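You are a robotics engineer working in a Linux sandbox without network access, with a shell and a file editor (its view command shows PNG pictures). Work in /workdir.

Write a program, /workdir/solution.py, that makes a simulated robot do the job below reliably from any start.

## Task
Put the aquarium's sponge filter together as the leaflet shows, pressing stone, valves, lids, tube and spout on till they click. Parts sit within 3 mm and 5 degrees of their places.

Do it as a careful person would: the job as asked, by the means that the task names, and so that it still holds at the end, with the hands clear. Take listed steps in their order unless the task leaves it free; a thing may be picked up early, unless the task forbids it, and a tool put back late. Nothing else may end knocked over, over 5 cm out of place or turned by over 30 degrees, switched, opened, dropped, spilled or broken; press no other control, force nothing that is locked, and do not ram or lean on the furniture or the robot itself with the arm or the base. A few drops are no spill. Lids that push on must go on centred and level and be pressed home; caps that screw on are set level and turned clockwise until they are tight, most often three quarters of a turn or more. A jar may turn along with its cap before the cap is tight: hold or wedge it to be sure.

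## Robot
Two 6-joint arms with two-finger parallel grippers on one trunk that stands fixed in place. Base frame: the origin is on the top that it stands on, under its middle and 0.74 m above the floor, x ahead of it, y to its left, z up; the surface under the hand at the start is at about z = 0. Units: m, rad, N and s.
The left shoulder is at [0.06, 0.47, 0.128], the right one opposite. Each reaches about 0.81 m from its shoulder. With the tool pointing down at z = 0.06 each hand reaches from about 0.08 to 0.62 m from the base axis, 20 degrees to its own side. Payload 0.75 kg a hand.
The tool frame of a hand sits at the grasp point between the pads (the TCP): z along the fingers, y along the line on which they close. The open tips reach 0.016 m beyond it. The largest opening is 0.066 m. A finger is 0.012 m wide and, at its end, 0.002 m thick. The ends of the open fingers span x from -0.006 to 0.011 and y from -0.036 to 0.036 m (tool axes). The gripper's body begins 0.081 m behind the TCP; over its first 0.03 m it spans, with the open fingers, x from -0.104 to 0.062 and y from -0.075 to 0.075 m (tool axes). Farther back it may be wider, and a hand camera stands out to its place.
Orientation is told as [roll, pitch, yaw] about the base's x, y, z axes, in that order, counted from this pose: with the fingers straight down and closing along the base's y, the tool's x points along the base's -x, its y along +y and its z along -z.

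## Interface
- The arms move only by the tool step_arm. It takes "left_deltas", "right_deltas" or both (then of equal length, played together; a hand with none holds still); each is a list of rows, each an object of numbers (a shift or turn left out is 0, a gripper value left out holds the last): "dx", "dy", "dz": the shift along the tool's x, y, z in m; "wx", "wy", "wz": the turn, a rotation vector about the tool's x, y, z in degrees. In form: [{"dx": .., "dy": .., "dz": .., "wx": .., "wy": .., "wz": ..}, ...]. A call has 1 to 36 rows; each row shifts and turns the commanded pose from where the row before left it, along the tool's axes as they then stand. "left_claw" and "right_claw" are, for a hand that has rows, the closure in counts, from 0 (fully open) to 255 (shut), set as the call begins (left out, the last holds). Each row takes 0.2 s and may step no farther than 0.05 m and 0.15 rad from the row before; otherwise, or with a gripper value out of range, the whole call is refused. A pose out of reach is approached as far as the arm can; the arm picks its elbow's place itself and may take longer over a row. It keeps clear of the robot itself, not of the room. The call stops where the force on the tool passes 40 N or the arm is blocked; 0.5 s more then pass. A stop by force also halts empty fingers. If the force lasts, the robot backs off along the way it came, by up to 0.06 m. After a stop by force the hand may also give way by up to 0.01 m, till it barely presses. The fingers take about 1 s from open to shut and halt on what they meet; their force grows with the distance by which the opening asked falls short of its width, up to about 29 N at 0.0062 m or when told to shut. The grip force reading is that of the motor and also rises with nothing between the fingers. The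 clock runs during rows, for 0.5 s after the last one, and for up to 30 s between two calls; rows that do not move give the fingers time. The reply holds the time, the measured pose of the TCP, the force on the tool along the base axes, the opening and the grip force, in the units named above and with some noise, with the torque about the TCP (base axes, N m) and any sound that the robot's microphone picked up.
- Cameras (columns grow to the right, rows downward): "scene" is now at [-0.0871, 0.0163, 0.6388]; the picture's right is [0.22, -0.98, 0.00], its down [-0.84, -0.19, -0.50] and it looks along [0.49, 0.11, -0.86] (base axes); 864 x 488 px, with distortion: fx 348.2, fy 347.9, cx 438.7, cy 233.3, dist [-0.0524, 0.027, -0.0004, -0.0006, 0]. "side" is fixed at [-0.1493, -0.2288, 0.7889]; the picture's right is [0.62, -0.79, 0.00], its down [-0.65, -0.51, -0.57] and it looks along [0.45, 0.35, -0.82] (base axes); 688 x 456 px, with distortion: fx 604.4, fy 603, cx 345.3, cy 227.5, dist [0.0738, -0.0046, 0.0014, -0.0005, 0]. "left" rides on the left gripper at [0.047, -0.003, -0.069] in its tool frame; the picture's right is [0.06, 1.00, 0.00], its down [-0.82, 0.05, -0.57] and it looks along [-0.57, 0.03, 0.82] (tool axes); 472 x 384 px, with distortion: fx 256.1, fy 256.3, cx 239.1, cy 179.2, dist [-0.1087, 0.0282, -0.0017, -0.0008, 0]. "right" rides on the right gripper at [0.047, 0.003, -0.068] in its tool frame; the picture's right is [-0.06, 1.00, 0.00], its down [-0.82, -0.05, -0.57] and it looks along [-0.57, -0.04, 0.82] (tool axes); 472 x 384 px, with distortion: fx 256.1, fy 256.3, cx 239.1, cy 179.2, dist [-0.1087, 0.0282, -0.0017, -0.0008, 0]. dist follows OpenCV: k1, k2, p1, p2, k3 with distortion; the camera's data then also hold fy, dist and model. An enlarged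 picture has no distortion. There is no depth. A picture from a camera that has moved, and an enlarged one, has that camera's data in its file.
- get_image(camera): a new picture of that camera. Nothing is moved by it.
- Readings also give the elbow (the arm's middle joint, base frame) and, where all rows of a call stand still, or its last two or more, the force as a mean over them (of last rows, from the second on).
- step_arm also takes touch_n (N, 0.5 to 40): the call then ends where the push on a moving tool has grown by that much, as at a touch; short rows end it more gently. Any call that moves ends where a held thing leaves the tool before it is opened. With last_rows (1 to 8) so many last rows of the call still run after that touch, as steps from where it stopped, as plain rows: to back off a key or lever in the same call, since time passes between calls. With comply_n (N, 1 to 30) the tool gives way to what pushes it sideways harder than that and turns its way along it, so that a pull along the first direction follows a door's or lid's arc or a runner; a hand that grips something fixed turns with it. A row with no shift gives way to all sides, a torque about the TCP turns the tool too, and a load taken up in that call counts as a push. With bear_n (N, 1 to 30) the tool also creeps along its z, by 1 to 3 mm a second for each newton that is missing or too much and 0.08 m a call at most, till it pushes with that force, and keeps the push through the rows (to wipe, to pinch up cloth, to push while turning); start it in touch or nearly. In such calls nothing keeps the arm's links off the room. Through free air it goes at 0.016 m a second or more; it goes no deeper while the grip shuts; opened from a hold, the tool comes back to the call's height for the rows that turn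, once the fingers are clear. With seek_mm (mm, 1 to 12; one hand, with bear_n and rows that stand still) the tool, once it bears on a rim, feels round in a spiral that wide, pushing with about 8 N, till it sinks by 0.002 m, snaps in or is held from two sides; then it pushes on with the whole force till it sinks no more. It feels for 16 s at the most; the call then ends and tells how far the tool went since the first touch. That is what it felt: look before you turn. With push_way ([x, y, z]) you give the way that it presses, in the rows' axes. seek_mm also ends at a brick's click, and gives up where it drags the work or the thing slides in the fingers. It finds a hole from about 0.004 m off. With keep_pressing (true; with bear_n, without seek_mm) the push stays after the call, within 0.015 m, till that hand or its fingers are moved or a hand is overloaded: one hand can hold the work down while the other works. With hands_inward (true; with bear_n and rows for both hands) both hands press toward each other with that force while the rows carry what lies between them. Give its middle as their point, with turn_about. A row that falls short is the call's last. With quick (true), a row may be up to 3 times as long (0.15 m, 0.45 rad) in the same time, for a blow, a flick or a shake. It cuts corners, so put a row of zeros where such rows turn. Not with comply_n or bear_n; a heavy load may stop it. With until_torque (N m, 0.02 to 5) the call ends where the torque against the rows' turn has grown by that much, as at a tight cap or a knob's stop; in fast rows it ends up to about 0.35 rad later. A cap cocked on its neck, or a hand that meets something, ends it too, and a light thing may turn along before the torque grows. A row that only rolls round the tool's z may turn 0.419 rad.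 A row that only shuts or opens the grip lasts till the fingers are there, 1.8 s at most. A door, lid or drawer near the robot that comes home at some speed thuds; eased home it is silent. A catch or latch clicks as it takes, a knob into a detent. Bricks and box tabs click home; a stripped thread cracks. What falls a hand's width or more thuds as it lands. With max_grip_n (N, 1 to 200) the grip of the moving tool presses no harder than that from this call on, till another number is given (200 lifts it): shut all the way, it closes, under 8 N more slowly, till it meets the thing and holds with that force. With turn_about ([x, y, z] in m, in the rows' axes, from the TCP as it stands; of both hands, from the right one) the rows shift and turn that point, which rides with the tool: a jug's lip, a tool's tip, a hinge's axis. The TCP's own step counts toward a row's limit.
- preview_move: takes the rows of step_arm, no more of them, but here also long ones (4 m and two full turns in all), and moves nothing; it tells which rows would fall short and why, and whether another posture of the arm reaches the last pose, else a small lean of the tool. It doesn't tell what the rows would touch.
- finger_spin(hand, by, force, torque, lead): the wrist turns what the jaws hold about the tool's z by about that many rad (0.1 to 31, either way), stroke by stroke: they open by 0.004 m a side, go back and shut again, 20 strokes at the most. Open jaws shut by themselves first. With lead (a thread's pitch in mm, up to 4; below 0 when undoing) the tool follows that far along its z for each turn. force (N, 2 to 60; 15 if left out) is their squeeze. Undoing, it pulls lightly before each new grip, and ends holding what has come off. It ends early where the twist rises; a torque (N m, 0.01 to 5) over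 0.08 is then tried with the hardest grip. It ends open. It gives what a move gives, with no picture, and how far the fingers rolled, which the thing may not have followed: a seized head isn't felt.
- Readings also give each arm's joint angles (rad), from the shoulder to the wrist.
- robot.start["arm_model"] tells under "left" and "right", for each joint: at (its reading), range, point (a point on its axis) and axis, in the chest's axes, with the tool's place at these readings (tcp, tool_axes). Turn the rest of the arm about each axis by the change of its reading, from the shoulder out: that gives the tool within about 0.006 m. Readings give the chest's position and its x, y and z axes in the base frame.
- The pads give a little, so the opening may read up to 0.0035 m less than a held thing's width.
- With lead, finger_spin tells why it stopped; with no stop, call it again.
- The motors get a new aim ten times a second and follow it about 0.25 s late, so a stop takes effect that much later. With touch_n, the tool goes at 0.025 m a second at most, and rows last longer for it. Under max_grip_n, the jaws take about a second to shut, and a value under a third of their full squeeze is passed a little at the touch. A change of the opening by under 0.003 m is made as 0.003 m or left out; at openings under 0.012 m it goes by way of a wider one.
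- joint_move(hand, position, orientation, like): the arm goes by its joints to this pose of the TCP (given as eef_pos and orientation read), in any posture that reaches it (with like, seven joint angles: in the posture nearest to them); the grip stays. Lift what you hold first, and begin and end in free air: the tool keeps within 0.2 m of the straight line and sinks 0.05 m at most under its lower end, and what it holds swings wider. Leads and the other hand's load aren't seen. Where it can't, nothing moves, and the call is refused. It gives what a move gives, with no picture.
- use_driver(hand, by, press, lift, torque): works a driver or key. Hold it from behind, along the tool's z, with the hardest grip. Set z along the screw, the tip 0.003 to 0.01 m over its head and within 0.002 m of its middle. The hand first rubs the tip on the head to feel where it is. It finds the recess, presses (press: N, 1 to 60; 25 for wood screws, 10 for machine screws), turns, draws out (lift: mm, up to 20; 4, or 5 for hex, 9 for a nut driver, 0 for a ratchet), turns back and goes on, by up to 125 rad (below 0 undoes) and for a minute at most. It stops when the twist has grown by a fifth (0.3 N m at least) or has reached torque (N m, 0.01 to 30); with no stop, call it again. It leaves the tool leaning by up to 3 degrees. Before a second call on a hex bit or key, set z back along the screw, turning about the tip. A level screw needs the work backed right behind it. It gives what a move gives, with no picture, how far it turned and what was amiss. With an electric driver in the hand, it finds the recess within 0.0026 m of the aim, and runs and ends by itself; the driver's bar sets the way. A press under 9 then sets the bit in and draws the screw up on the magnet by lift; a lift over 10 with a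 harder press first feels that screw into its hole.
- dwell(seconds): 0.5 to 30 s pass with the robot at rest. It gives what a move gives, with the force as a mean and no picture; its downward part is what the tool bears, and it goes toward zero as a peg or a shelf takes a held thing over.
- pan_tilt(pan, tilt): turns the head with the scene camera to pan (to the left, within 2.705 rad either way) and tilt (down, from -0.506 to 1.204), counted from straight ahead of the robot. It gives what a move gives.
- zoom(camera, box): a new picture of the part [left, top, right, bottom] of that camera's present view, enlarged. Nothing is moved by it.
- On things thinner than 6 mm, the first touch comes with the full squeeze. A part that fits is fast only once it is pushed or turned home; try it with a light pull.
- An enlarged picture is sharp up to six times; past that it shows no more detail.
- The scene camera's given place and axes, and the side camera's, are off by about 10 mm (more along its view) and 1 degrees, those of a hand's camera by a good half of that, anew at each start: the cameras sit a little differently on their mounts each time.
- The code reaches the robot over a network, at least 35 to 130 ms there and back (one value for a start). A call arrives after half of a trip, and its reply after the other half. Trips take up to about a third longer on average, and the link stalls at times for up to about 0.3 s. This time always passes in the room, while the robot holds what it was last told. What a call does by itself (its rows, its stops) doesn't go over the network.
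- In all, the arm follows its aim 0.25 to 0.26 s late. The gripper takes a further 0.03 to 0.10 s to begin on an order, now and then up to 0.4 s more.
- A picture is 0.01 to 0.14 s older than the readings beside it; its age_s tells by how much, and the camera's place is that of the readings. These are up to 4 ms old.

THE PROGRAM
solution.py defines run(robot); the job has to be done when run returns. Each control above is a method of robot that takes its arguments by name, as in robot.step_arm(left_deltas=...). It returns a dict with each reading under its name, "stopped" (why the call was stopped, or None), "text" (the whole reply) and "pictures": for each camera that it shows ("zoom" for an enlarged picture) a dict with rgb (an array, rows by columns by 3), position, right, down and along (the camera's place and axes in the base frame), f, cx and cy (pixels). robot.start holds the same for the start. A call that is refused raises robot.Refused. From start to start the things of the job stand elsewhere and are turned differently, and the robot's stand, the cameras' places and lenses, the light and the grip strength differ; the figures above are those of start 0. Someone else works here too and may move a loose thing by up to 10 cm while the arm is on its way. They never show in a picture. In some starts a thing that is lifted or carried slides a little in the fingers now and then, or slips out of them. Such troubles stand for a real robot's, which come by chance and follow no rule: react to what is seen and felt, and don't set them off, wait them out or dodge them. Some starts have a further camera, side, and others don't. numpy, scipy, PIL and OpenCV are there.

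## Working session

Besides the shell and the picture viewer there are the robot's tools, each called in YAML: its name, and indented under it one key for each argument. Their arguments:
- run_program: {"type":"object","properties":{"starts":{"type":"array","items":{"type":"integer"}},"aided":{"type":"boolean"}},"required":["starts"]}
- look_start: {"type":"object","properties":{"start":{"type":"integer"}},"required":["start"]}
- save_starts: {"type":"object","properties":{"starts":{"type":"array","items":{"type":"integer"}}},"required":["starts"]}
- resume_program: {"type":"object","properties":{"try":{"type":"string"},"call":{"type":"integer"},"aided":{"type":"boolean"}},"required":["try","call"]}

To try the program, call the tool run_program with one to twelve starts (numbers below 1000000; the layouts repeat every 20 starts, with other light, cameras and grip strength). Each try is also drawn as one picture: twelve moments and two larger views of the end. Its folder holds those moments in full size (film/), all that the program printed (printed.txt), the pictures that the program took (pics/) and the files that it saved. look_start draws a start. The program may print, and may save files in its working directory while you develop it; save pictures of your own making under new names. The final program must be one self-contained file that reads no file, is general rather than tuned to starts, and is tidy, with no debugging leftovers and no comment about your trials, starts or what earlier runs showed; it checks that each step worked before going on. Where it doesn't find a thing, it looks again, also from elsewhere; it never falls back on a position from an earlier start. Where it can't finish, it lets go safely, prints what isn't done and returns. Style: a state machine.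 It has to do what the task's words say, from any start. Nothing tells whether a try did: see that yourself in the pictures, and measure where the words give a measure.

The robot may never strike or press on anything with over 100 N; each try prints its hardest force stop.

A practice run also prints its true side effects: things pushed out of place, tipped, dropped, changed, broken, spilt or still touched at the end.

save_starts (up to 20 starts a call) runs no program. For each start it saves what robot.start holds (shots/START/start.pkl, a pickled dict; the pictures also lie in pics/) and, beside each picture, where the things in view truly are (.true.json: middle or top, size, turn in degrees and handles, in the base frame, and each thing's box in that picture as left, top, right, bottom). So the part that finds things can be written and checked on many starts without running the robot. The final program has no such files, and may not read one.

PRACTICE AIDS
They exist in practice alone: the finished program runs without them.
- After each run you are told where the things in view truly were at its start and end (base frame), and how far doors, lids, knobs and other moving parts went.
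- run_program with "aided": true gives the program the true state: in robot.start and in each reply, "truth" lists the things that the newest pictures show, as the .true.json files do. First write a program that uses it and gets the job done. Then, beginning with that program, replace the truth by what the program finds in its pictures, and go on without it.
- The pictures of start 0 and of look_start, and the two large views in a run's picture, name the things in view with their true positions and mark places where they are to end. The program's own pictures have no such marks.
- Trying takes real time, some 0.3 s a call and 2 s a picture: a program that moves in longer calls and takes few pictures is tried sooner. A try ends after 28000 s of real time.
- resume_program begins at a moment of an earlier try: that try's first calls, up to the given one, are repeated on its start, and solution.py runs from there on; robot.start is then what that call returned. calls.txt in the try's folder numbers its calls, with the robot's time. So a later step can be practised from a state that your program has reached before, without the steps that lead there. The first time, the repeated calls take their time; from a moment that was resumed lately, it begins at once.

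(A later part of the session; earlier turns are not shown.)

```bash
cd /workdir; ls; ls src dev runs; wc -l src/*.py solution.py
```

```text
bak
dev
pics
runs
shots
solution.py
src
start0
dev:
aid.py
an1.py
an2.py
an3.py
an4.py
an5.py
base.py
build.py
calib.py
calib2.py
calib3.py
calview.py
common.py
drift2.py
e10.py
e11.py
e5.py
e6.py
e7.py
e8.py
e9.py
fit_finger.py
fit_foot.py
fit_parts.py
ident.py
ident2.py
io_.py
kin0.py
leaf.py
logw.py
models.py
mont.py
obsview.py
paints.py
plan0.py
plot.py
shapefit.py
steps.py
stiff.py
stiff2.py
sub.py
surv.py
trace.py

runs:
002_start0
003_start0
004_start0
005_start0
005_start3
005_start8
006_start0
006_start3
007_start0
008_start20
008_start21
008_start22
008_start23
008_start24
008_start25
008_start26
008_start27
008_start28
008_start29
009_start0
010_start0
011_start0
011_start3
012_start0
013_start0
013_start41
014_start0
014_start41
015_start0
015_start41
015_start42
015_start43

src:
10_geometry.py
20_shape.py
25_parts.py
26_kinds.py
30_picture.py
40_chart.py
50_arm.py
55_hand.py
60_terrain.py
62_finder.py
65_plan.py
70_worker.py
90_job.py
   108 src/10_geometry.py
   160 src/20_shape.py
   150 src/25_parts.py
    91 src/26_kinds.py
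   260 src/30_picture.py
   177 src/40_chart.py
   188 src/50_arm.py
   194 src/55_hand.py
    78 src/60_terrain.py
    90 src/62_finder.py
   147 src/65_plan.py
   267 src/70_worker.py
   159 src/90_job.py
  2226 solution.py
  4295 total
```

```bash
cd /workdir; cat src/90_job.py
```

```text
# ---------------------------------------------------------------------------
# The job, as a state machine: each state returns the next
# ---------------------------------------------------------------------------

class Job:
    SETBACKS = 14
    LOOKOUTS = (("left", 0.28, 0.36, -80), ("right", 0.28, -0.22, 80),
                ("left", 0.24, 0.10, 80), ("right", 0.24, -0.02, -80))   # hand, x, y, heading

    def __init__(self, robot):
        self.chart = Chart()
        self.head = Head(robot, self.chart)
        self.hands = [Worker(robot, side, self.chart) for side in ("left", "right")]
        self.steps = leaflet()
        self.foot = Thing(self.chart, FOOT)
        for kind in [LEAFLET, TRAY, TRAY] + sorted((step.kind for step in self.steps), key=lambda kind: -kind.radius):
            Thing(self.chart, kind)
        self.plan = self.hand = None
        self.clicks = self.setbacks = self.pushes = 0
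        self.regrip = False

    @property
    def step(self):
        return next((step for step in self.steps if not step.done), None)

    @property
    def loose(self):
        return [thing for thing in self.chart.things if not thing.carrier]

    def run(self):
        state = self.prepare
        while state:
            try:
                state = state()
            except Setback as setback:
                print("Setback:", setback)
                self.setbacks += 1
                state = self.recover if self.setbacks < self.SETBACKS else self.finish

    def prepare(self):
        """Clear the head's view, and learn how the cameras sit on the hands."""
        for hand in self.hands:
            calibrated = hand.calibrate()
            hand.park()
            if not calibrated:
                hand.calibrate()
        return self.survey

    def survey(self):
        """Chart the table from the head."""
        for hand in self.hands:
            hand.park()
        Finder(self.chart, self.head.overlook(0.3, 1.0)).update(self.loose)
        return self.choose if all(thing.known for thing in self.loose) else self.search

    def search(self):
        """Look with the hands, from other sides, for what the head did not find."""
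        for side, x, y, heading in self.LOOKOUTS:
            hand = self.hands[side == "right"]
            if not hand.load and not all(thing.known for thing in self.loose):
                hand.travel(upright((x, y, 0.28), heading * DEG) @ frame(axes=TOOL_DOWN))
                hand.spread(hand.WIDEST)
                Finder(self.chart, hand.overlook()).update(self.loose)
                hand.park()
        return self.choose

    def choose(self):
        """Plan the next step."""
        step = self.step
        if step is None:
            return self.finish
        if not self.foot.known:
            raise Setback("the foot is nowhere to be seen")
        planners = [Planner(self.hands, self.chart.known, part, step, step.place(self.foot))
                    for part in self.chart.known if part.kind is step.kind and part.carrier is not self.foot]
        if self.hand and self.hand.load:
            planner = next(planner for planner in planners if planner.part is self.hand.load)
            hold = Grip(self.hand, step.kind, self.hand.yaw, self.hand.grip.pitch), planner.part.pose
            self.plan = (not self.regrip and planner.seat_with(*hold)) or planner.stand_with(*hold)
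        else:
            self.plan = (best(planner.direct(planner.part.pose) for planner in planners)
                         or best(planner.relay() for planner in planners))
        if not self.plan:
            raise Setback(f"no way is seen to bring the {step.kind.name}")
        self.hand = self.plan.take.hand
        return self.fetch

    def fetch(self):
        for hand in self.hands:
            if hand is not self.hand:
                hand.park()
        if not self.hand.load:
            self.hand.pick(self.plan.part, self.plan.take)
            self.regrip = False
        return self.thread if self.plan.spot is None else self.relay

    def relay(self):
        self.hand.set_down(self.plan.spot, self.plan.leave)
        return self.choose

    def thread(self):
        self.hand.approach(self.step, self.foot, self.plan.leave)
        self.clicks, self.pushes, self.regrip = self.hand.clicks, 0, True
        self.hand.thread(self.step, self.foot)
        self.step.part = self.hand.load
        return self.press

    def press(self):
        if self.hand.clicks == self.clicks:
            self.hand.press_load(self.step, self.foot)
        return self.release

    def release(self):
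        self.hand.let_go(self.foot)
        return self.check

    def check(self):
        """See whether the part is home: by its click, or else by where it sits."""
        step, hand, part = self.step, self.hand, self.step.part
        clicked = hand.clicks > self.clicks
        part.put(step.seated(part), scatter((1, 1, 1.5), (1, 1, 3)), self.foot)
        hand.sight(self.foot, 5 * MM, hand.NUDGE)
        seen = hand.sight(part, 12 * MM, scatter((1, 1, 6), 2))
        sunk = seen and part.relative[2, 3] - step.seat[2, 3] < 2.5 * MM
        if not clicked and (step.clicks or not sunk) and seen and self.pushes < 2:
            return self.push
        if not clicked and not sunk:
            part.carrier, part.placed, step.part = None, False, None
            raise Setback(f"the {step.kind.name} is not on its seat")
        part.put(step.seated(part), scatter(0.5, (0.4, 0.4, 2)), self.foot)
        step.done = True
        return self.choose

    def push(self):
        self.pushes += 1
        self.hand.press_ledge(self.step.part)
        return self.check

    def recover(self):
        """After a setback, get clear and look at everything anew."""
        if self.hand and self.hand.load and self.hand.load is self.step.part:
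            return self.release
        for hand in self.hands:
            if not hand.parked:
                hand.withdraw()
        return self.survey

    def finish(self):
        for hand in self.hands:
            hand.park()
        for step in self.steps:
            if not step.done:
                print("Not done:", step.kind.name)


def run(robot):
    Job(robot).run()
```

```bash
cd /workdir; cat src/70_worker.py
```

```text
# ---------------------------------------------------------------------------
# What one hand does: fetch, carry, set down, thread on and press home
# ---------------------------------------------------------------------------

class Setback(Exception):
    """A move did not go as planned."""


class Search:
    """Where a hole may lie, given the taps that missed it."""

    PITCH = 0.2 * MM

    def __init__(self, play):
        line = np.arange(-25, 26) * self.PITCH
        self.spots, self.play = np.stack(np.meshgrid(line, line), axis=-1), play
        self.odds = (1 + (self.spots ** 2).sum(axis=-1) / (1.5 * MM) ** 2) ** -3.0

    def missed(self, spot):
        self.odds *= 1 - 0.85 * np.exp(-(np.linalg.norm(self.spots - spot, axis=-1) / self.play) ** 3)

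    def best(self):
        chance = cv2.GaussianBlur(self.odds, (0, 0), 0.7 * self.play / self.PITCH)
        return self.spots[np.unravel_index(chance.argmax(), chance.shape)]


class Worker(Hand):
    SLIP = scatter((2, 0.3, 4), (1, 6, 6))       # how a thing may shift between the pads
    NUDGE = scatter((4, 4, 0.3), (0.2, 0.2, 4))  # and how on the table
    TIP = np.array([4.0, 0.0, 16.0]) * MM
    VANTAGE = 0.19                               # a height of the TCP that clears every loose thing
    FORCES = (4, 8, 12, 16, 20, 24, 28, 32)

    def __init__(self, robot, side, chart):
        super().__init__(robot, side, chart)
        self.load = self.grip = None
        self.heading = 0.0
        self.parked = False

    # -- moving and looking

    def go(self, path, rest=1):
        if not self.follow(path, rest):
            raise Setback(f"the {self.side} arm was stopped: {self.stopped}")

    def shift(self, pose, stride=0.01):
        """Go straight to a pose nearby, leaning the hand if the reach demands it."""
        joints = self.leaning_posture(pose, carry(pose, self.TIP))
        if joints is None:
            raise Setback(f"a pose is out of the {self.side} arm's reach")
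        joints[5] = self.joints[5] + wrap(joints[5] - self.joints[5])
        self.go(self.line(self.joints, joints, stride))

    def travel(self, goal):
        """Go up, over and down to the pose, clear of everything in the chart."""
        terrain = Terrain([thing for thing in self.chart.known if thing is not self.load])
        points, start = gripper_points(round(self.gap, 3)), self.pose
        if self.load:
            points = np.vstack([points, carry(self.load.relative, self.load.kind.corners)])
        end = self.leaning_posture(goal, goal[:3, 3])
        heights = np.arange(max(start[2, 3], goal[2, 3]), 0.42, 0.01)
        for margin, height in itertools.product((20 * MM, 10 * MM, 4 * MM), heights):
            ends = [raised(pose, height - pose[2, 3]) for pose in (start, goal)]
            up, over = (self.leaning_posture(pose, pose[:3, 3]) for pose in ends)
            if up is None or over is None or end is None:
                continue
            crossing = [up] + self.line(up, over, 0.03)
            if max(terrain.lift_needed(carry(self.pose_at(joints), points), margin) for joints in crossing) <= 0:
                self.parked = False
                return self.go(self.line(self.joints, up, 0.02) + crossing[1:] + self.line(over, end, 0.02), 2)
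        raise Setback(f"the {self.side} arm finds no free way")

    def park(self):
        if not self.parked:
            place, yaw = ((0.26, 0.66, 0.28), 35 * DEG) if self.side == "left" else ((0.33, -0.52, 0.28), 0.0)
            self.travel(upright(place, yaw) @ frame(axes=TOOL_DOWN))
            self.parked = True

    def sight(self, thing, margin=6 * MM, slack=None):
        return self.chart.observe(thing, [self.look(thing.corners, margin)], slack)

    def spread(self, gap):
        self.call([{}] * 3, gap=gap)

    def check_load(self, jolt=0.02):
        """Make sure that the thing is still in the fingers, and see how it sits there."""
        kind = self.load.kind
        if not kind.fills(self.gap):
            raise Setback(f"the {kind.name} is no longer in the fingers")
        to_origin = lever(self.load.relative[:3, 3] - PINCH)
        slip = to_origin @ self.SLIP @ to_origin.T
        self.chart.loosen(self.load, slip * jolt ** 2)
        return self.sight(self.load, 10 * MM, slip)

    # -- taking and leaving

    def pick(self, part, grip):
        kind = part.kind
        above = kind.height - kind.hold + self.TIP[2] + 6 * MM
        self.travel(raised(grip.tool(part.pose), self.VANTAGE - kind.hold))
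        self.spread(opening(kind, 22 * MM))
        self.find(part, 50 * MM)
        self.shift(raised(grip.tool(part.pose), above), 0.02)
        self.find(part, 15 * MM)
        self.settle(raised(grip.tool(part.pose), above), sideways=1.5, upward=4)
        self.shift(grip.tool(part.pose), 0.012)
        self.find(part)
        self.settle(grip.tool(part.pose), PINCH, sideways=1.0, upward=0.8)
        self.call([{}] * 5, gap=0.0, max_grip_n=kind.squeeze)
        if not kind.fills(self.gap):
            raise Setback(f"the fingers missed the {kind.name}")
        held = inverse(self.pose) @ part.pose
        held = swung(held, shortest_turn(held[:3, 2], unit(held[:3, 2] * (1, 0, 1))), PINCH)
        held[1, 3] -= carry(held, (0, 0, kind.hold - PINCH[2]))[1]
        part.put(held, scatter((1.0, 0.3, 1.0), (0.7, 1.0, 2)), self)
        self.load, self.grip = part, grip
        self.shift(raised(self.pose, 24 * MM), 0.008)
        self.check_load()

    def find(self, thing, margin=8 * MM):
        if not self.sight(thing, margin, self.NUDGE):
            raise Setback(f"the {thing.kind.name} is not where it was")

    def holding(self, place, height=0.0, offset=(0, 0)):
        """The tool's pose that holds the load so high over a place."""
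        back = inverse(self.load.relative)
        if self.load.kind.facing is None:
            yaw = wrap(self.heading - yaw_of(place @ back @ frame(axes=TOOL_DOWN)))
            return place @ upright((*offset, height), yaw) @ back
        return place @ frame((*offset, height)) @ back

    def sink(self, place, point, lowest):
        """Lower a point of the tool straight down till it rests, or is as low as `lowest`."""
        stalls = 0
        while stalls < 2 and not self.stopped:
            before = carry(self.pose, point)[2]
            if before < lowest:
                break
            stride = np.clip((before - lowest - 12 * MM) / 2, 3 * MM, 8 * MM)
            self.bear(self.level_with(place, point, stride), 0.5)
            stalls = stalls + 1 if before - carry(self.pose, point)[2] < 0.25 * stride else 0

    def level_with(self, pose, point, lower=0.0):
        """Joint angles for the pose, moved up or down to the point's present height, or lower."""
        joints = self.solve(raised(pose, carry(self.pose, point)[2] - carry(pose, point)[2] - lower))
        if joints is None:
            raise Setback(f"a pose is out of the {self.side} arm's reach")
        return joints

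    def let_go(self, carrier=None):
        """Stop pushing, open the fingers and rise clear of the thing."""
        part, kind = self.load, self.load.kind
        self.bear(self.joints, 0, rows=3)
        pose = part.pose
        self.spread(opening(kind, 10 * MM))
        self.load = None
        if carrier:
            part.put(inverse(carrier.pose) @ pose, scatter(1.5, 1.5), carrier)
        else:
            part.put(upright(pose[:3, 3], yaw_of(pose)), scatter((4, 4, 2), (0.2, 0.2, 4)))
        top = Terrain(self.chart.known).height(part.middle, 4 * MM)
        self.shift(raised(self.pose, top + 12 * MM - carry(self.pose, self.TIP)[2]))

    def withdraw(self):
        """Rise straight up from wherever the hand is, and write off a load that is gone."""
        self.call([{}] * 2)
        if self.load and not self.load.kind.fills(self.gap):
            self.load.carrier, self.load.placed, self.load = None, False, None
        if not self.load and self.gap < 20 * MM:
            self.spread(self.gap + 10 * MM)
        self.shift(raised(self.pose, max(0.0, self.VANTAGE - self.pose[2, 3])), 0.012)

    def set_down(self, spot, grip):
        part, self.heading = self.load, grip.yaw
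        self.travel(self.holding(spot, 20 * MM))
        self.check_load()
        self.settle(self.holding(spot, 10 * MM), part.relative[:3, 3], 2.0, 3.0)
        self.sink(self.holding(spot), part.relative[:3, 3], spot[2, 3] - 15 * MM)
        self.let_go()
        pose = part.pose
        part.put(upright((*pose[:2, 3], spot[2, 3]), yaw_of(pose)), scatter((4, 4, 0.4), (0.2, 0.2, 4)))
        self.find(part, 15 * MM)

    # -- fitting

    def regard(self, step, foot, margin=5 * MM, jolt=0.02):
        """Look at the seat and at the load."""
        seen = self.sight(foot, margin, self.NUDGE)
        if step.host:
            seen = self.sight(step.host.part, margin + 5 * MM) or seen
        if not seen:
            raise Setback("the foot is not where it was")
        self.check_load(jolt)

    def offset(self, step, foot):
        """Where the load's underside is, from its seat."""
        return carry(inverse(step.place(foot)), self.load.pose[:3, 3])

    def approach(self, step, foot, grip):
        self.heading = grip.yaw
        top = max(thing.corners[:, 2].max() for thing in self.chart.known if thing.root is foot)
        self.travel(self.holding(step.place(foot), max(step.depth + 20 * MM, top + 12 * MM - step.seat[2, 3])))
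        self.regard(step, foot, 15 * MM)
        self.shift(self.holding(step.place(foot), step.depth + 6 * MM))
        self.regard(step, foot)
        if step.depth > step.travel + 3 * MM:
            self.settle(self.holding(step.place(foot), step.depth + 4 * MM), self.load.relative[:3, 3], 0.8, 2.0)
            self.shift(self.holding(step.place(foot), step.travel + 5 * MM), 0.004)
            self.regard(step, foot)

    def thread(self, step, foot):
        """Tap the load down about its seat till it goes in."""
        search, rim, short = Search(step.play), step.travel, 3.5 * MM
        for _ in range(16):
            goal = self.holding(step.place(foot), rim, search.best())
            self.settle(goal, self.load.relative[:3, 3], 0.6 * step.play / MM, 0.9, short)
            if self.tap(step, foot, goal, short + 2 * MM):
                return
            self.regard(step, foot, jolt=0.12)
            spot = self.offset(step, foot)
            if spot[2] < step.travel - 3.5 * MM:
                return
            search.missed(spot[:2])
            rim = max(step.travel, spot[2])
            self.jog(self.shoulder_dip(self.joints, -5 * MM), loaded=True)
        raise Setback(f"the {step.kind.name} does not go onto its seat")

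    def tap(self, step, foot, goal, dip):
        """Lower the load till it rests on the rim (False) or is well past it (True)."""
        clicks = self.clicks
        self.jog(self.shoulder_dip(self.joints, dip), loaded=True)
        self.sink(goal, self.load.relative[:3, 3], step.place(foot)[2, 3] + step.travel - 4.5 * MM)
        if self.stopped:
            raise Setback(f"the {self.side} arm was stopped: {self.stopped}")
        return self.clicks > clicks or self.offset(step, foot)[2] < step.travel - 4.5 * MM

    def press(self, pose, point, lowest, forces):
        """Press ever harder, till it clicks or the point gives way to below `lowest`."""
        clicks = self.clicks
        self.sink(pose, point, lowest)
        for force in forces:
            if self.clicks > clicks or self.stopped or carry(self.pose, point)[2] < lowest:
                break
            self.bear(self.level_with(pose, point), force)

    def press_load(self, step, foot):
        place = step.place(foot)
        pose = self.holding(place, 0.0, self.offset(step, foot)[:2])
        self.press(pose, self.load.relative[:3, 3], place[2, 3] - 7 * MM, self.FORCES if step.clicks else (3, 6))

    def press_ledge(self, part):
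        """Press a part that sits on its seat home with the fingertips."""
        kind = part.kind
        axes = turn(self.heading * UP) @ TOOL_DOWN
        pose = frame(carry(part.pose, (0, 0, kind.ledge)), axes) @ frame(-self.TIP)
        self.settle(raised(pose, kind.height - kind.ledge + 8 * MM), self.TIP, 1.0, 2.0)
        self.shift(raised(pose, 4 * MM))
        self.settle(raised(pose, 4 * MM), self.TIP, 0.7, 1.0)
        self.call([{}] * 5, gap=0.0, max_grip_n=3)
        self.press(pose, self.TIP, carry(pose, self.TIP)[2] - 22 * MM, self.FORCES)
        self.bear(self.joints, 0, rows=3)
        if kind.ledge < kind.height - 3 * MM:
            self.spread(self.gap + 10 * MM)
        self.shift(raised(pose, kind.height - kind.ledge + 8 * MM))
        self.spread(opening(kind, 10 * MM))
```

```bash
cd /workdir; cat src/10_geometry.py src/20_shape.py src/25_parts.py
```

```text
import functools
import itertools

import cv2
import numpy as np
from scipy.linalg import block_diag
from scipy.spatial import ConvexHull
from scipy.spatial.transform import Rotation

MM = 0.001
DEG = np.pi / 180
UP = np.array([0.0, 0.0, 1.0])
TOOL_DOWN = np.diag([-1.0, 1.0, -1.0])


# ---------------------------------------------------------------------------
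# Rigid frames (4 x 4 matrices)
# ---------------------------------------------------------------------------

def turn(vector):
    return cv2.Rodrigues(np.asarray(vector, float))[0]


def turn_vector(matrix):
    return Rotation.from_matrix(matrix).as_rotvec()


def frame(position=(0, 0, 0), axes=None):
    out = np.eye(4)
    out[:3, 3] = position
    if axes is not None:
        out[:3, :3] = axes
    return out


def upright(position, yaw=0.0):
    return frame(position, turn(yaw * UP))


def inverse(pose):
    return frame(-pose[:3, :3].T @ pose[:3, 3], pose[:3, :3].T)


def carry(pose, points):
    return np.asarray(points, float) @ pose[:3, :3].T + pose[:3, 3]


def nudged(pose, twist):
    """The pose shifted by twist[:3] and turned about its own origin by twist[3:]."""
    return frame(pose[:3, 3] + twist[:3], turn(twist[3:]) @ pose[:3, :3])


def twist_between(start, end):
    return np.r_[end[:3, 3] - start[:3, 3], turn_vector(end[:3, :3] @ start[:3, :3].T)]


def unit(vectors):
    return vectors / (np.linalg.norm(vectors, axis=-1, keepdims=True) + 1e-12)


def wrap(angle):
    return (angle + np.pi) % (2 * np.pi) - np.pi


def yaw_of(pose):
    return np.arctan2(pose[1, 0] - pose[0, 1], pose[0, 0] + pose[1, 1])


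def tilt_of(pose):
    return np.arccos(np.clip(pose[2, 2], -1, 1))


def shortest_turn(start, end):
    """The rotation matrix that takes one unit vector to another."""
    axis = np.cross(start, end)
    return turn(unit(axis) * np.arctan2(np.linalg.norm(axis), start @ end))


def lever(arm):
    """The matrix that tells a twist about one point as a twist about a point `arm` farther on."""
    out = np.eye(6)
    out[:3, 3:] = np.cross(arm, np.eye(3))
    return out


def both(axes):
    """The rotation applied to both halves of a twist."""
    return block_diag(axes, axes)


def scatter(shifts, turns):
    """A covariance from standard deviations in millimetres and degrees."""
    return np.diag(np.r_[np.ones(3) * shifts * MM, np.ones(3) * turns * DEG] ** 2)


def raised(pose, height):
    return frame(height * UP) @ pose


def swung(pose, axes, pivot):
    """The pose turned by the rotation matrix about a point."""
    return frame(pivot - axes @ pivot, axes) @ pose


def across(axis):
    """Two unit vectors square to the axis and to each other."""
    first = unit(np.cross([0.0, 1.0, 0.0] if abs(axis[1]) < 0.9 else UP, axis))
    return first, np.cross(axis, first)


# ---------------------------------------------------------------------------
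# Shapes: edges to match in pictures, and solids that hide them
# ---------------------------------------------------------------------------

GREEN, BLUE, RED, BLACK, PALE = range(5)


class Shape:
    """A rigid thing in its own frame. The building methods take millimetres."""

    SKIN = 0.12 * MM

    def __init__(self, spacing=1.5, paint=PALE):
        self.spacing, self.paint = spacing * MM, paint
        self.points, self.tangents = np.zeros((0, 3)), np.zeros((0, 3))   # on its edges
        self.specks, self.paints = np.zeros((0, 3)), np.zeros(0, int)     # on its faces
        self.barrels = []   # (start, end, radius): round sides, outlined anew for each viewpoint
        self.tubes = []     # (start, end, radius, bore)
        self.hulls = []     # rows of (normal, offset) of a convex solid
        self.lumps = []     # corner points that enclose each solid

    def _add(self, points, tangents):
        self.points = np.vstack([self.points, points])
        self.tangents = np.vstack([self.tangents, unit(tangents)])

    def line(self, start, end):
        start, end = np.multiply(start, MM), np.multiply(end, MM)
        count = max(2, int(round(np.linalg.norm(end - start) / self.spacing)))
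        share = (np.arange(count)[:, None] + 0.5) / count
        self._add(start + share * (end - start), np.tile(end - start, (count, 1)))

    def circle(self, centre, radius, axis=UP, flutes=0, depth=0.0):
        """A circle, or a scalloped one whose notches lie `depth` inside the radius."""
        count = 6 * flutes or max(12, int(2 * np.pi * radius * MM / self.spacing))
        first, second = across(np.asarray(axis, float))

        def at(angle):
            reach = radius - depth * (1 - np.abs(np.cos(flutes * angle / 2)))
            ring = np.cos(angle)[:, None] * first + np.sin(angle)[:, None] * second
            return (np.asarray(centre) + reach[:, None] * ring) * MM

        angles = (np.arange(count) + 0.5) * 2 * np.pi / count
        self._add(at(angles), at(angles + 1e-3) - at(angles))

    def barrel(self, start, end, radius):
        start, end = np.array(start, float), np.array(end, float)
        self.barrels.append((start * MM, end * MM, radius * MM))
        self._enclose(start, end, radius)

    def coat(self, start, end, radius, bore=0.0):
        """Scatter specks of the present paint over a cylinder's side and ends."""
        length, spokes = np.linalg.norm(end - start), across(unit(end - start))
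        index = np.arange(int(radius * (length + radius - bore) * (MM / self.spacing) ** 2) + 1)
        along = (index + 0.5) / len(index) * (length + radius - bore) - (radius - bore) / 2
        inside = np.clip(along, 0, length)
        ring = np.c_[np.cos(2.4 * index), np.sin(2.4 * index)] @ spokes * (radius - 2 * np.abs(along - inside))[:, None]
        self.specks = np.vstack([self.specks, (start + inside[:, None] / length * (end - start) + ring) * MM])
        self.paints = np.r_[self.paints, np.full(len(index), self.paint)]

    def cylinder(self, start, end, radius, bore=0.0, ends=(True, True), sides=True):
        start, end = np.array(start, float), np.array(end, float)
        self.coat(start, end, radius, bore)
        self.tubes.append((start * MM, end * MM, radius * MM, bore * MM))
        if sides:
            self.barrel(start, end, radius)
        else:
            self._enclose(start, end, radius)
        for centre, drawn in zip((start, end), ends):
            if drawn:
                self.circle(centre, radius, unit(end - start))
        if bore and ends[1]:
            self.circle(end, bore, unit(end - start))

    def post(self, low, high, radius, bore=0.0, at=(0, 0), **options):
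        self.cylinder((*at, low), (*at, high), radius, bore, **options)

    def bend(self, centre, start, end, radius):
        """A quarter turn of pipe about the centre, from one spoke to the other."""
        angles = np.linspace(0, np.pi / 2, 13)[:, None]
        spine = np.asarray(centre) + np.cos(angles) * start + np.sin(angles) * end
        for first, second in zip(spine, spine[1:]):
            self.barrel(first, second, radius)
        for first, second in zip(spine[::3], spine[3::3]):
            self.tubes.append((first * MM, second * MM, (radius - 0.5) * MM, 0.0))
            self.coat(first, second, radius)

    def hull(self, corners):
        planes = ConvexHull(np.multiply(corners, MM)).equations
        self.hulls.append(np.unique(planes.round(7), axis=0))
        self.lumps.append(np.multiply(corners, MM))

    def _enclose(self, start, end, radius):
        angles = np.arange(12) * np.pi / 6
        ring = radius * np.c_[np.cos(angles), np.sin(angles)] @ across(unit(end - start))
        self.lumps.append(np.vstack([start + ring, end + ring]) * MM)

    def join(self, other, pose):
        """Take in another shape, which stands at the pose."""
        axes = pose[:3, :3]
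        self._add(carry(pose, other.points), other.tangents @ axes.T)
        self.specks = np.vstack([self.specks, carry(pose, other.specks)])
        self.paints = np.r_[self.paints, other.paints]
        self.barrels += [(*carry(pose, barrel[:2]), *barrel[2:]) for barrel in other.barrels]
        self.tubes += [(*carry(pose, tube[:2]), *tube[2:]) for tube in other.tubes]
        self.hulls += [planes @ inverse(pose) for planes in other.hulls]
        self.lumps += [carry(pose, lump) for lump in other.lumps]

    def outline(self, eye):
        """Points and tangents of all edges, as seen from the eye (own frame)."""
        points, tangents = [self.points], [self.tangents]
        for start, end, radius in self.barrels:
            length = np.linalg.norm(end - start)
            axis = (end - start) / length
            toward = eye - start - axis * ((eye - start) @ axis)
            ratio = min(radius / (np.linalg.norm(toward) + 1e-9), 1.0)
            toward = unit(toward)
            count = max(1, int(round(length / self.spacing)))
            spine = start + (np.arange(count)[:, None] + 0.5) / count * (end - start)
            for side in (-1, 1):
                aside = side * np.sqrt(1 - ratio ** 2) * np.cross(axis, toward)
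                points.append(spine + radius * (ratio * toward + aside))
                tangents.append(np.tile(axis, (count, 1)))
        return np.vstack(points), np.vstack(tangents)

    def hides(self, eye, points, grow=-SKIN):
        """Which of the points (own frame) lie behind the solids, grown by so much."""
        rays = points - eye
        hidden = np.zeros(len(points), bool)
        for start, end, radius, bore in self.tubes:
            length = np.linalg.norm(end - start)
            axis = (end - start) / length
            height, rise = (eye - start) @ axis, rays @ axis + 1e-12
            low, high = (-grow - height) / rise, (length + grow - height) / rise
            flat_eye, flat_rays = eye - start - height * axis, rays - rise[:, None] * axis
            enter, leave = self._within(flat_eye, flat_rays, radius + grow)
            enter = np.maximum(np.maximum(enter, np.minimum(low, high)), 0)
            leave = np.minimum(np.minimum(leave, np.maximum(low, high)), 1)
            blocked = enter < leave
            if bore:
                into, out_of = self._within(flat_eye, flat_rays, max(bore - grow, 0))
                blocked &= ~((into <= enter) & (leave <= out_of))
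            hidden |= blocked
        for planes in self.hulls:
            pace = rays @ planes[:, :3].T + 1e-12
            crossing = (grow - planes[:, 3] - planes[:, :3] @ eye) / pace
            enter = np.where(pace < 0, crossing, 0).max(axis=1)
            leave = np.where(pace > 0, crossing, 1).min(axis=1)
            hidden |= np.maximum(enter, 0) < np.minimum(leave, 1)
        return hidden

    @staticmethod
    def _within(origin, rays, radius):
        """The stretch of each ray that lies within the radius of zero."""
        square = (rays * rays).sum(axis=1) + 1e-18
        middle = -(rays @ origin) / square
        spread = middle ** 2 - (origin @ origin - radius ** 2) / square
        half = np.where(spread > 0, np.sqrt(np.abs(spread)), -1.0)
        return middle - half, middle + half


# ---------------------------------------------------------------------------
# The filter's parts (millimetres; origin in the middle of the underside)
# ---------------------------------------------------------------------------

CUP_OFFSET = 54.0
BARB_OFFSET = -33.0
TRAY_FLOOR = 4.0 * MM


def foot_shape():
    shape = Shape(2.5, GREEN)
    length, width, low, high, round_off = 85.8, 40.8, 1.25, 12.0, 3.95
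    for level, side in itertools.product((low + round_off, high - round_off), (-1, 1)):
        shape.cylinder((-length, side * width, level), (length, side * width, level), round_off, ends=(0, 0))
        shape.cylinder((side * length, -width, level), (side * length, width, level), round_off, ends=(0, 0))
    core = np.array([length, width, (high - low) / 2 - round_off])
    shape.hull([np.multiply(corner, core + round_off * way) + (0, 0, (high + low) / 2)
                for corner in itertools.product((-1, 1), repeat=3) for way in np.eye(3)])
    for x in (-CUP_OFFSET, CUP_OFFSET):
        shape.post(high, 38, 24, 21.35, at=(x, 0))
        shape.circle((x, 0, high), 21.35)
    shape.post(high, 35.9, 17, 13.65)
    shape.post(high, 23.5, 13.65, ends=(0, 1), sides=False)
    shape.post(23.5, 34, 1.4)
    shape.post(high, 24, 6.95, at=(0, BARB_OFFSET))
    shape.post(24, 32, 2.5, at=(0, BARB_OFFSET), ends=(1, 0))
    return shape


def tray_shape():
    shape = Shape(5.0)
    for quarter in range(4):
        side = turn(quarter * np.pi / 2 * UP)
        for reach, level in ((100.0, 12), (97.3, 12), (100.0, 0)):
            shape.line(side @ (-86, reach, level), side @ (86, reach, level))
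        shape.hull([side @ (x, y, z) for x in (-97, 97) for y in (97.3, 100) for z in (0, 12)])
    return shape


def leaflet_shape():
    """The board leans back from its lower edge and faces -x."""
    def spot(left, up, behind=0):
        return turn((0, 30 * DEG, 0)) @ (behind, left, up)

    shape = Shape(10.0)
    for left, right, low, high in ((210, -210, 0, 300), (-58, -195, 13, 81)):
        corners = [spot(left, low), spot(right, low), spot(right, high), spot(left, high)]
        for start, end in zip(corners, corners[1:] + corners[:1]):
            shape.line(start, end)
    shape.spacing = 4 * MM
    for shape.paint, left, up, radius in ((BLACK, -85, 46, 18), (BLUE, -167, 46, 18), (GREEN, -126, 56, 22),
                                          (GREEN, 150, 212, 12), (PALE, -20, 50, 16), (PALE, 190, 40, 16)):
        shape.coat(spot(left, up, -0.2), spot(left, up, -0.1), radius)
    for low in range(0, 300, 25):
        shape.hull([spot(*corner) for corner in itertools.product((-210, 210), (low, low + 25), (0, 4))])
    return shape


def stone_shape():
    shape = Shape(1.0, BLUE)
    shape.post(0.9, 29.2, 7.5, ends=(1, 0))
    shape.post(29.2, 30.1, 6.6, ends=(0, 1), sides=False)
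    return shape


def air_valve_shape():
    shape = Shape(0.9, BLACK)
    shape.post(0, 25.5, 6.95)
    shape.post(25.5, 26.3, 5.95, ends=(0, 1), sides=False)
    shape.post(26.3, 32.5, 2.58, ends=(1, 0))
    shape.post(32.5, 34, 1.75, ends=(0, 1), sides=False)
    shape.cylinder((0, -6.8, 16.1), (0, -8.95, 16.1), 1.95, ends=(0, 0))
    shape.paint = PALE
    shape.cylinder((0, -8.95, 16.1), (0, -12, 16.1), 5)
    return shape


def check_valve_shape():
    shape = Shape(0.9, RED)
    shape.post(0.5, 27, 7)
    shape.post(27, 28.1, 6, ends=(0, 1), sides=False)
    shape.paint = PALE
    shape.post(11.9, 16.55, 7.3)
    shape.post(28.1, 35, 2.56, ends=(1, 0))
    shape.post(35, 37, 1.8, ends=(0, 1), sides=False)
    return shape


def ceramic_shape():
    shape = Shape(2.0)
    shape.post(1.45, 34.3, 20)
    shape.post(34.3, 36, 18.5, 5.85, ends=(0, 1), sides=False)
    return shape


def lid_shape():
    shape = Shape(2.0, GREEN)
    shape.post(0, 20.95, 27)
    shape.post(20.95, 23.2, 20, ends=(0, 0), sides=False)
    shape.post(23.2, 88, 8, ends=(1, 0))
    shape.post(88, 95, 5, ends=(0, 1), sides=False)
    return shape


def sponge_shape(flutes, paint):
    shape = Shape(2.0, paint)
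    shape.post(0, 65, 22.3, 8.77, ends=(0, 0), sides=False)
    shape.post(2.1, 63, 23.8, 8.77, ends=(0, 0), sides=False)
    shape.barrel((0, 0, 2.1), (0, 0, 63), 25.83)
    shape.circle((0, 0, 2.1), 25.9, flutes=flutes, depth=2.1)
    shape.circle((0, 0, 65), 24.65, flutes=flutes, depth=2.1)
    shape.circle((0, 0, 65), 8.77, flutes=flutes, depth=0.67)
    return shape


def tube_shape():
    shape = Shape(2.0)
    shape.post(0.0, 140.0, 12.55)
    shape.circle((0, 0, 10.3), 12.55)
    shape.circle((0, 0, 16.0), 12.55)
    return shape


def spout_shape():
    shape = Shape(1.5, GREEN)
    shape.post(0.0, 18.1, 15.0)
    shape.post(18.1, 25.9, 12.1, ends=(1, 0))
    shape.bend((0, -9.8, 25.9), np.array([0, 9.8, 0]), np.array([0, 0, 9.8]), 12.1)
    shape.cylinder((0, -9.8, 35.7), (0, -31.1, 35.7), 12.1, ends=(0, 1))
    return shape


def finger_shape(gap):
    """Both fingers in the tool's frame: the edges that the hand's camera sees, and their bulk."""
    shape = Shape(1.0)
    for side in (-1, 1):
        def spot(x, y, z):
            return x, side * (gap / MM / 2 + y), z

        near, far, outer = spot(8.95, 0.1, 15.84), spot(-0.83, 0, 15.5), spot(8.95, 1.8, 15.84)
        back, inner = spot(13.6, 12.6, -8), spot(-13.84, 3.6, -20)
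        for start, end in ((near, far), (near, outer), (outer, back), (far, inner)):
            shape.line(start, end)
        shape.hull([near, far, outer, spot(-0.83, 1.8, 15.5), spot(19.8, 27, -40), spot(19.8, 5.6, -40),
                    spot(-21.2, 5.6, -40), spot(-21.2, 27, -40)])
        shape.hull([spot(x, y, z) for x, z in ((17, -22), (25, -38), (25, -65), (-22, -65), (-15, -22))
                    for y in (4, 32)])
    return shape
```

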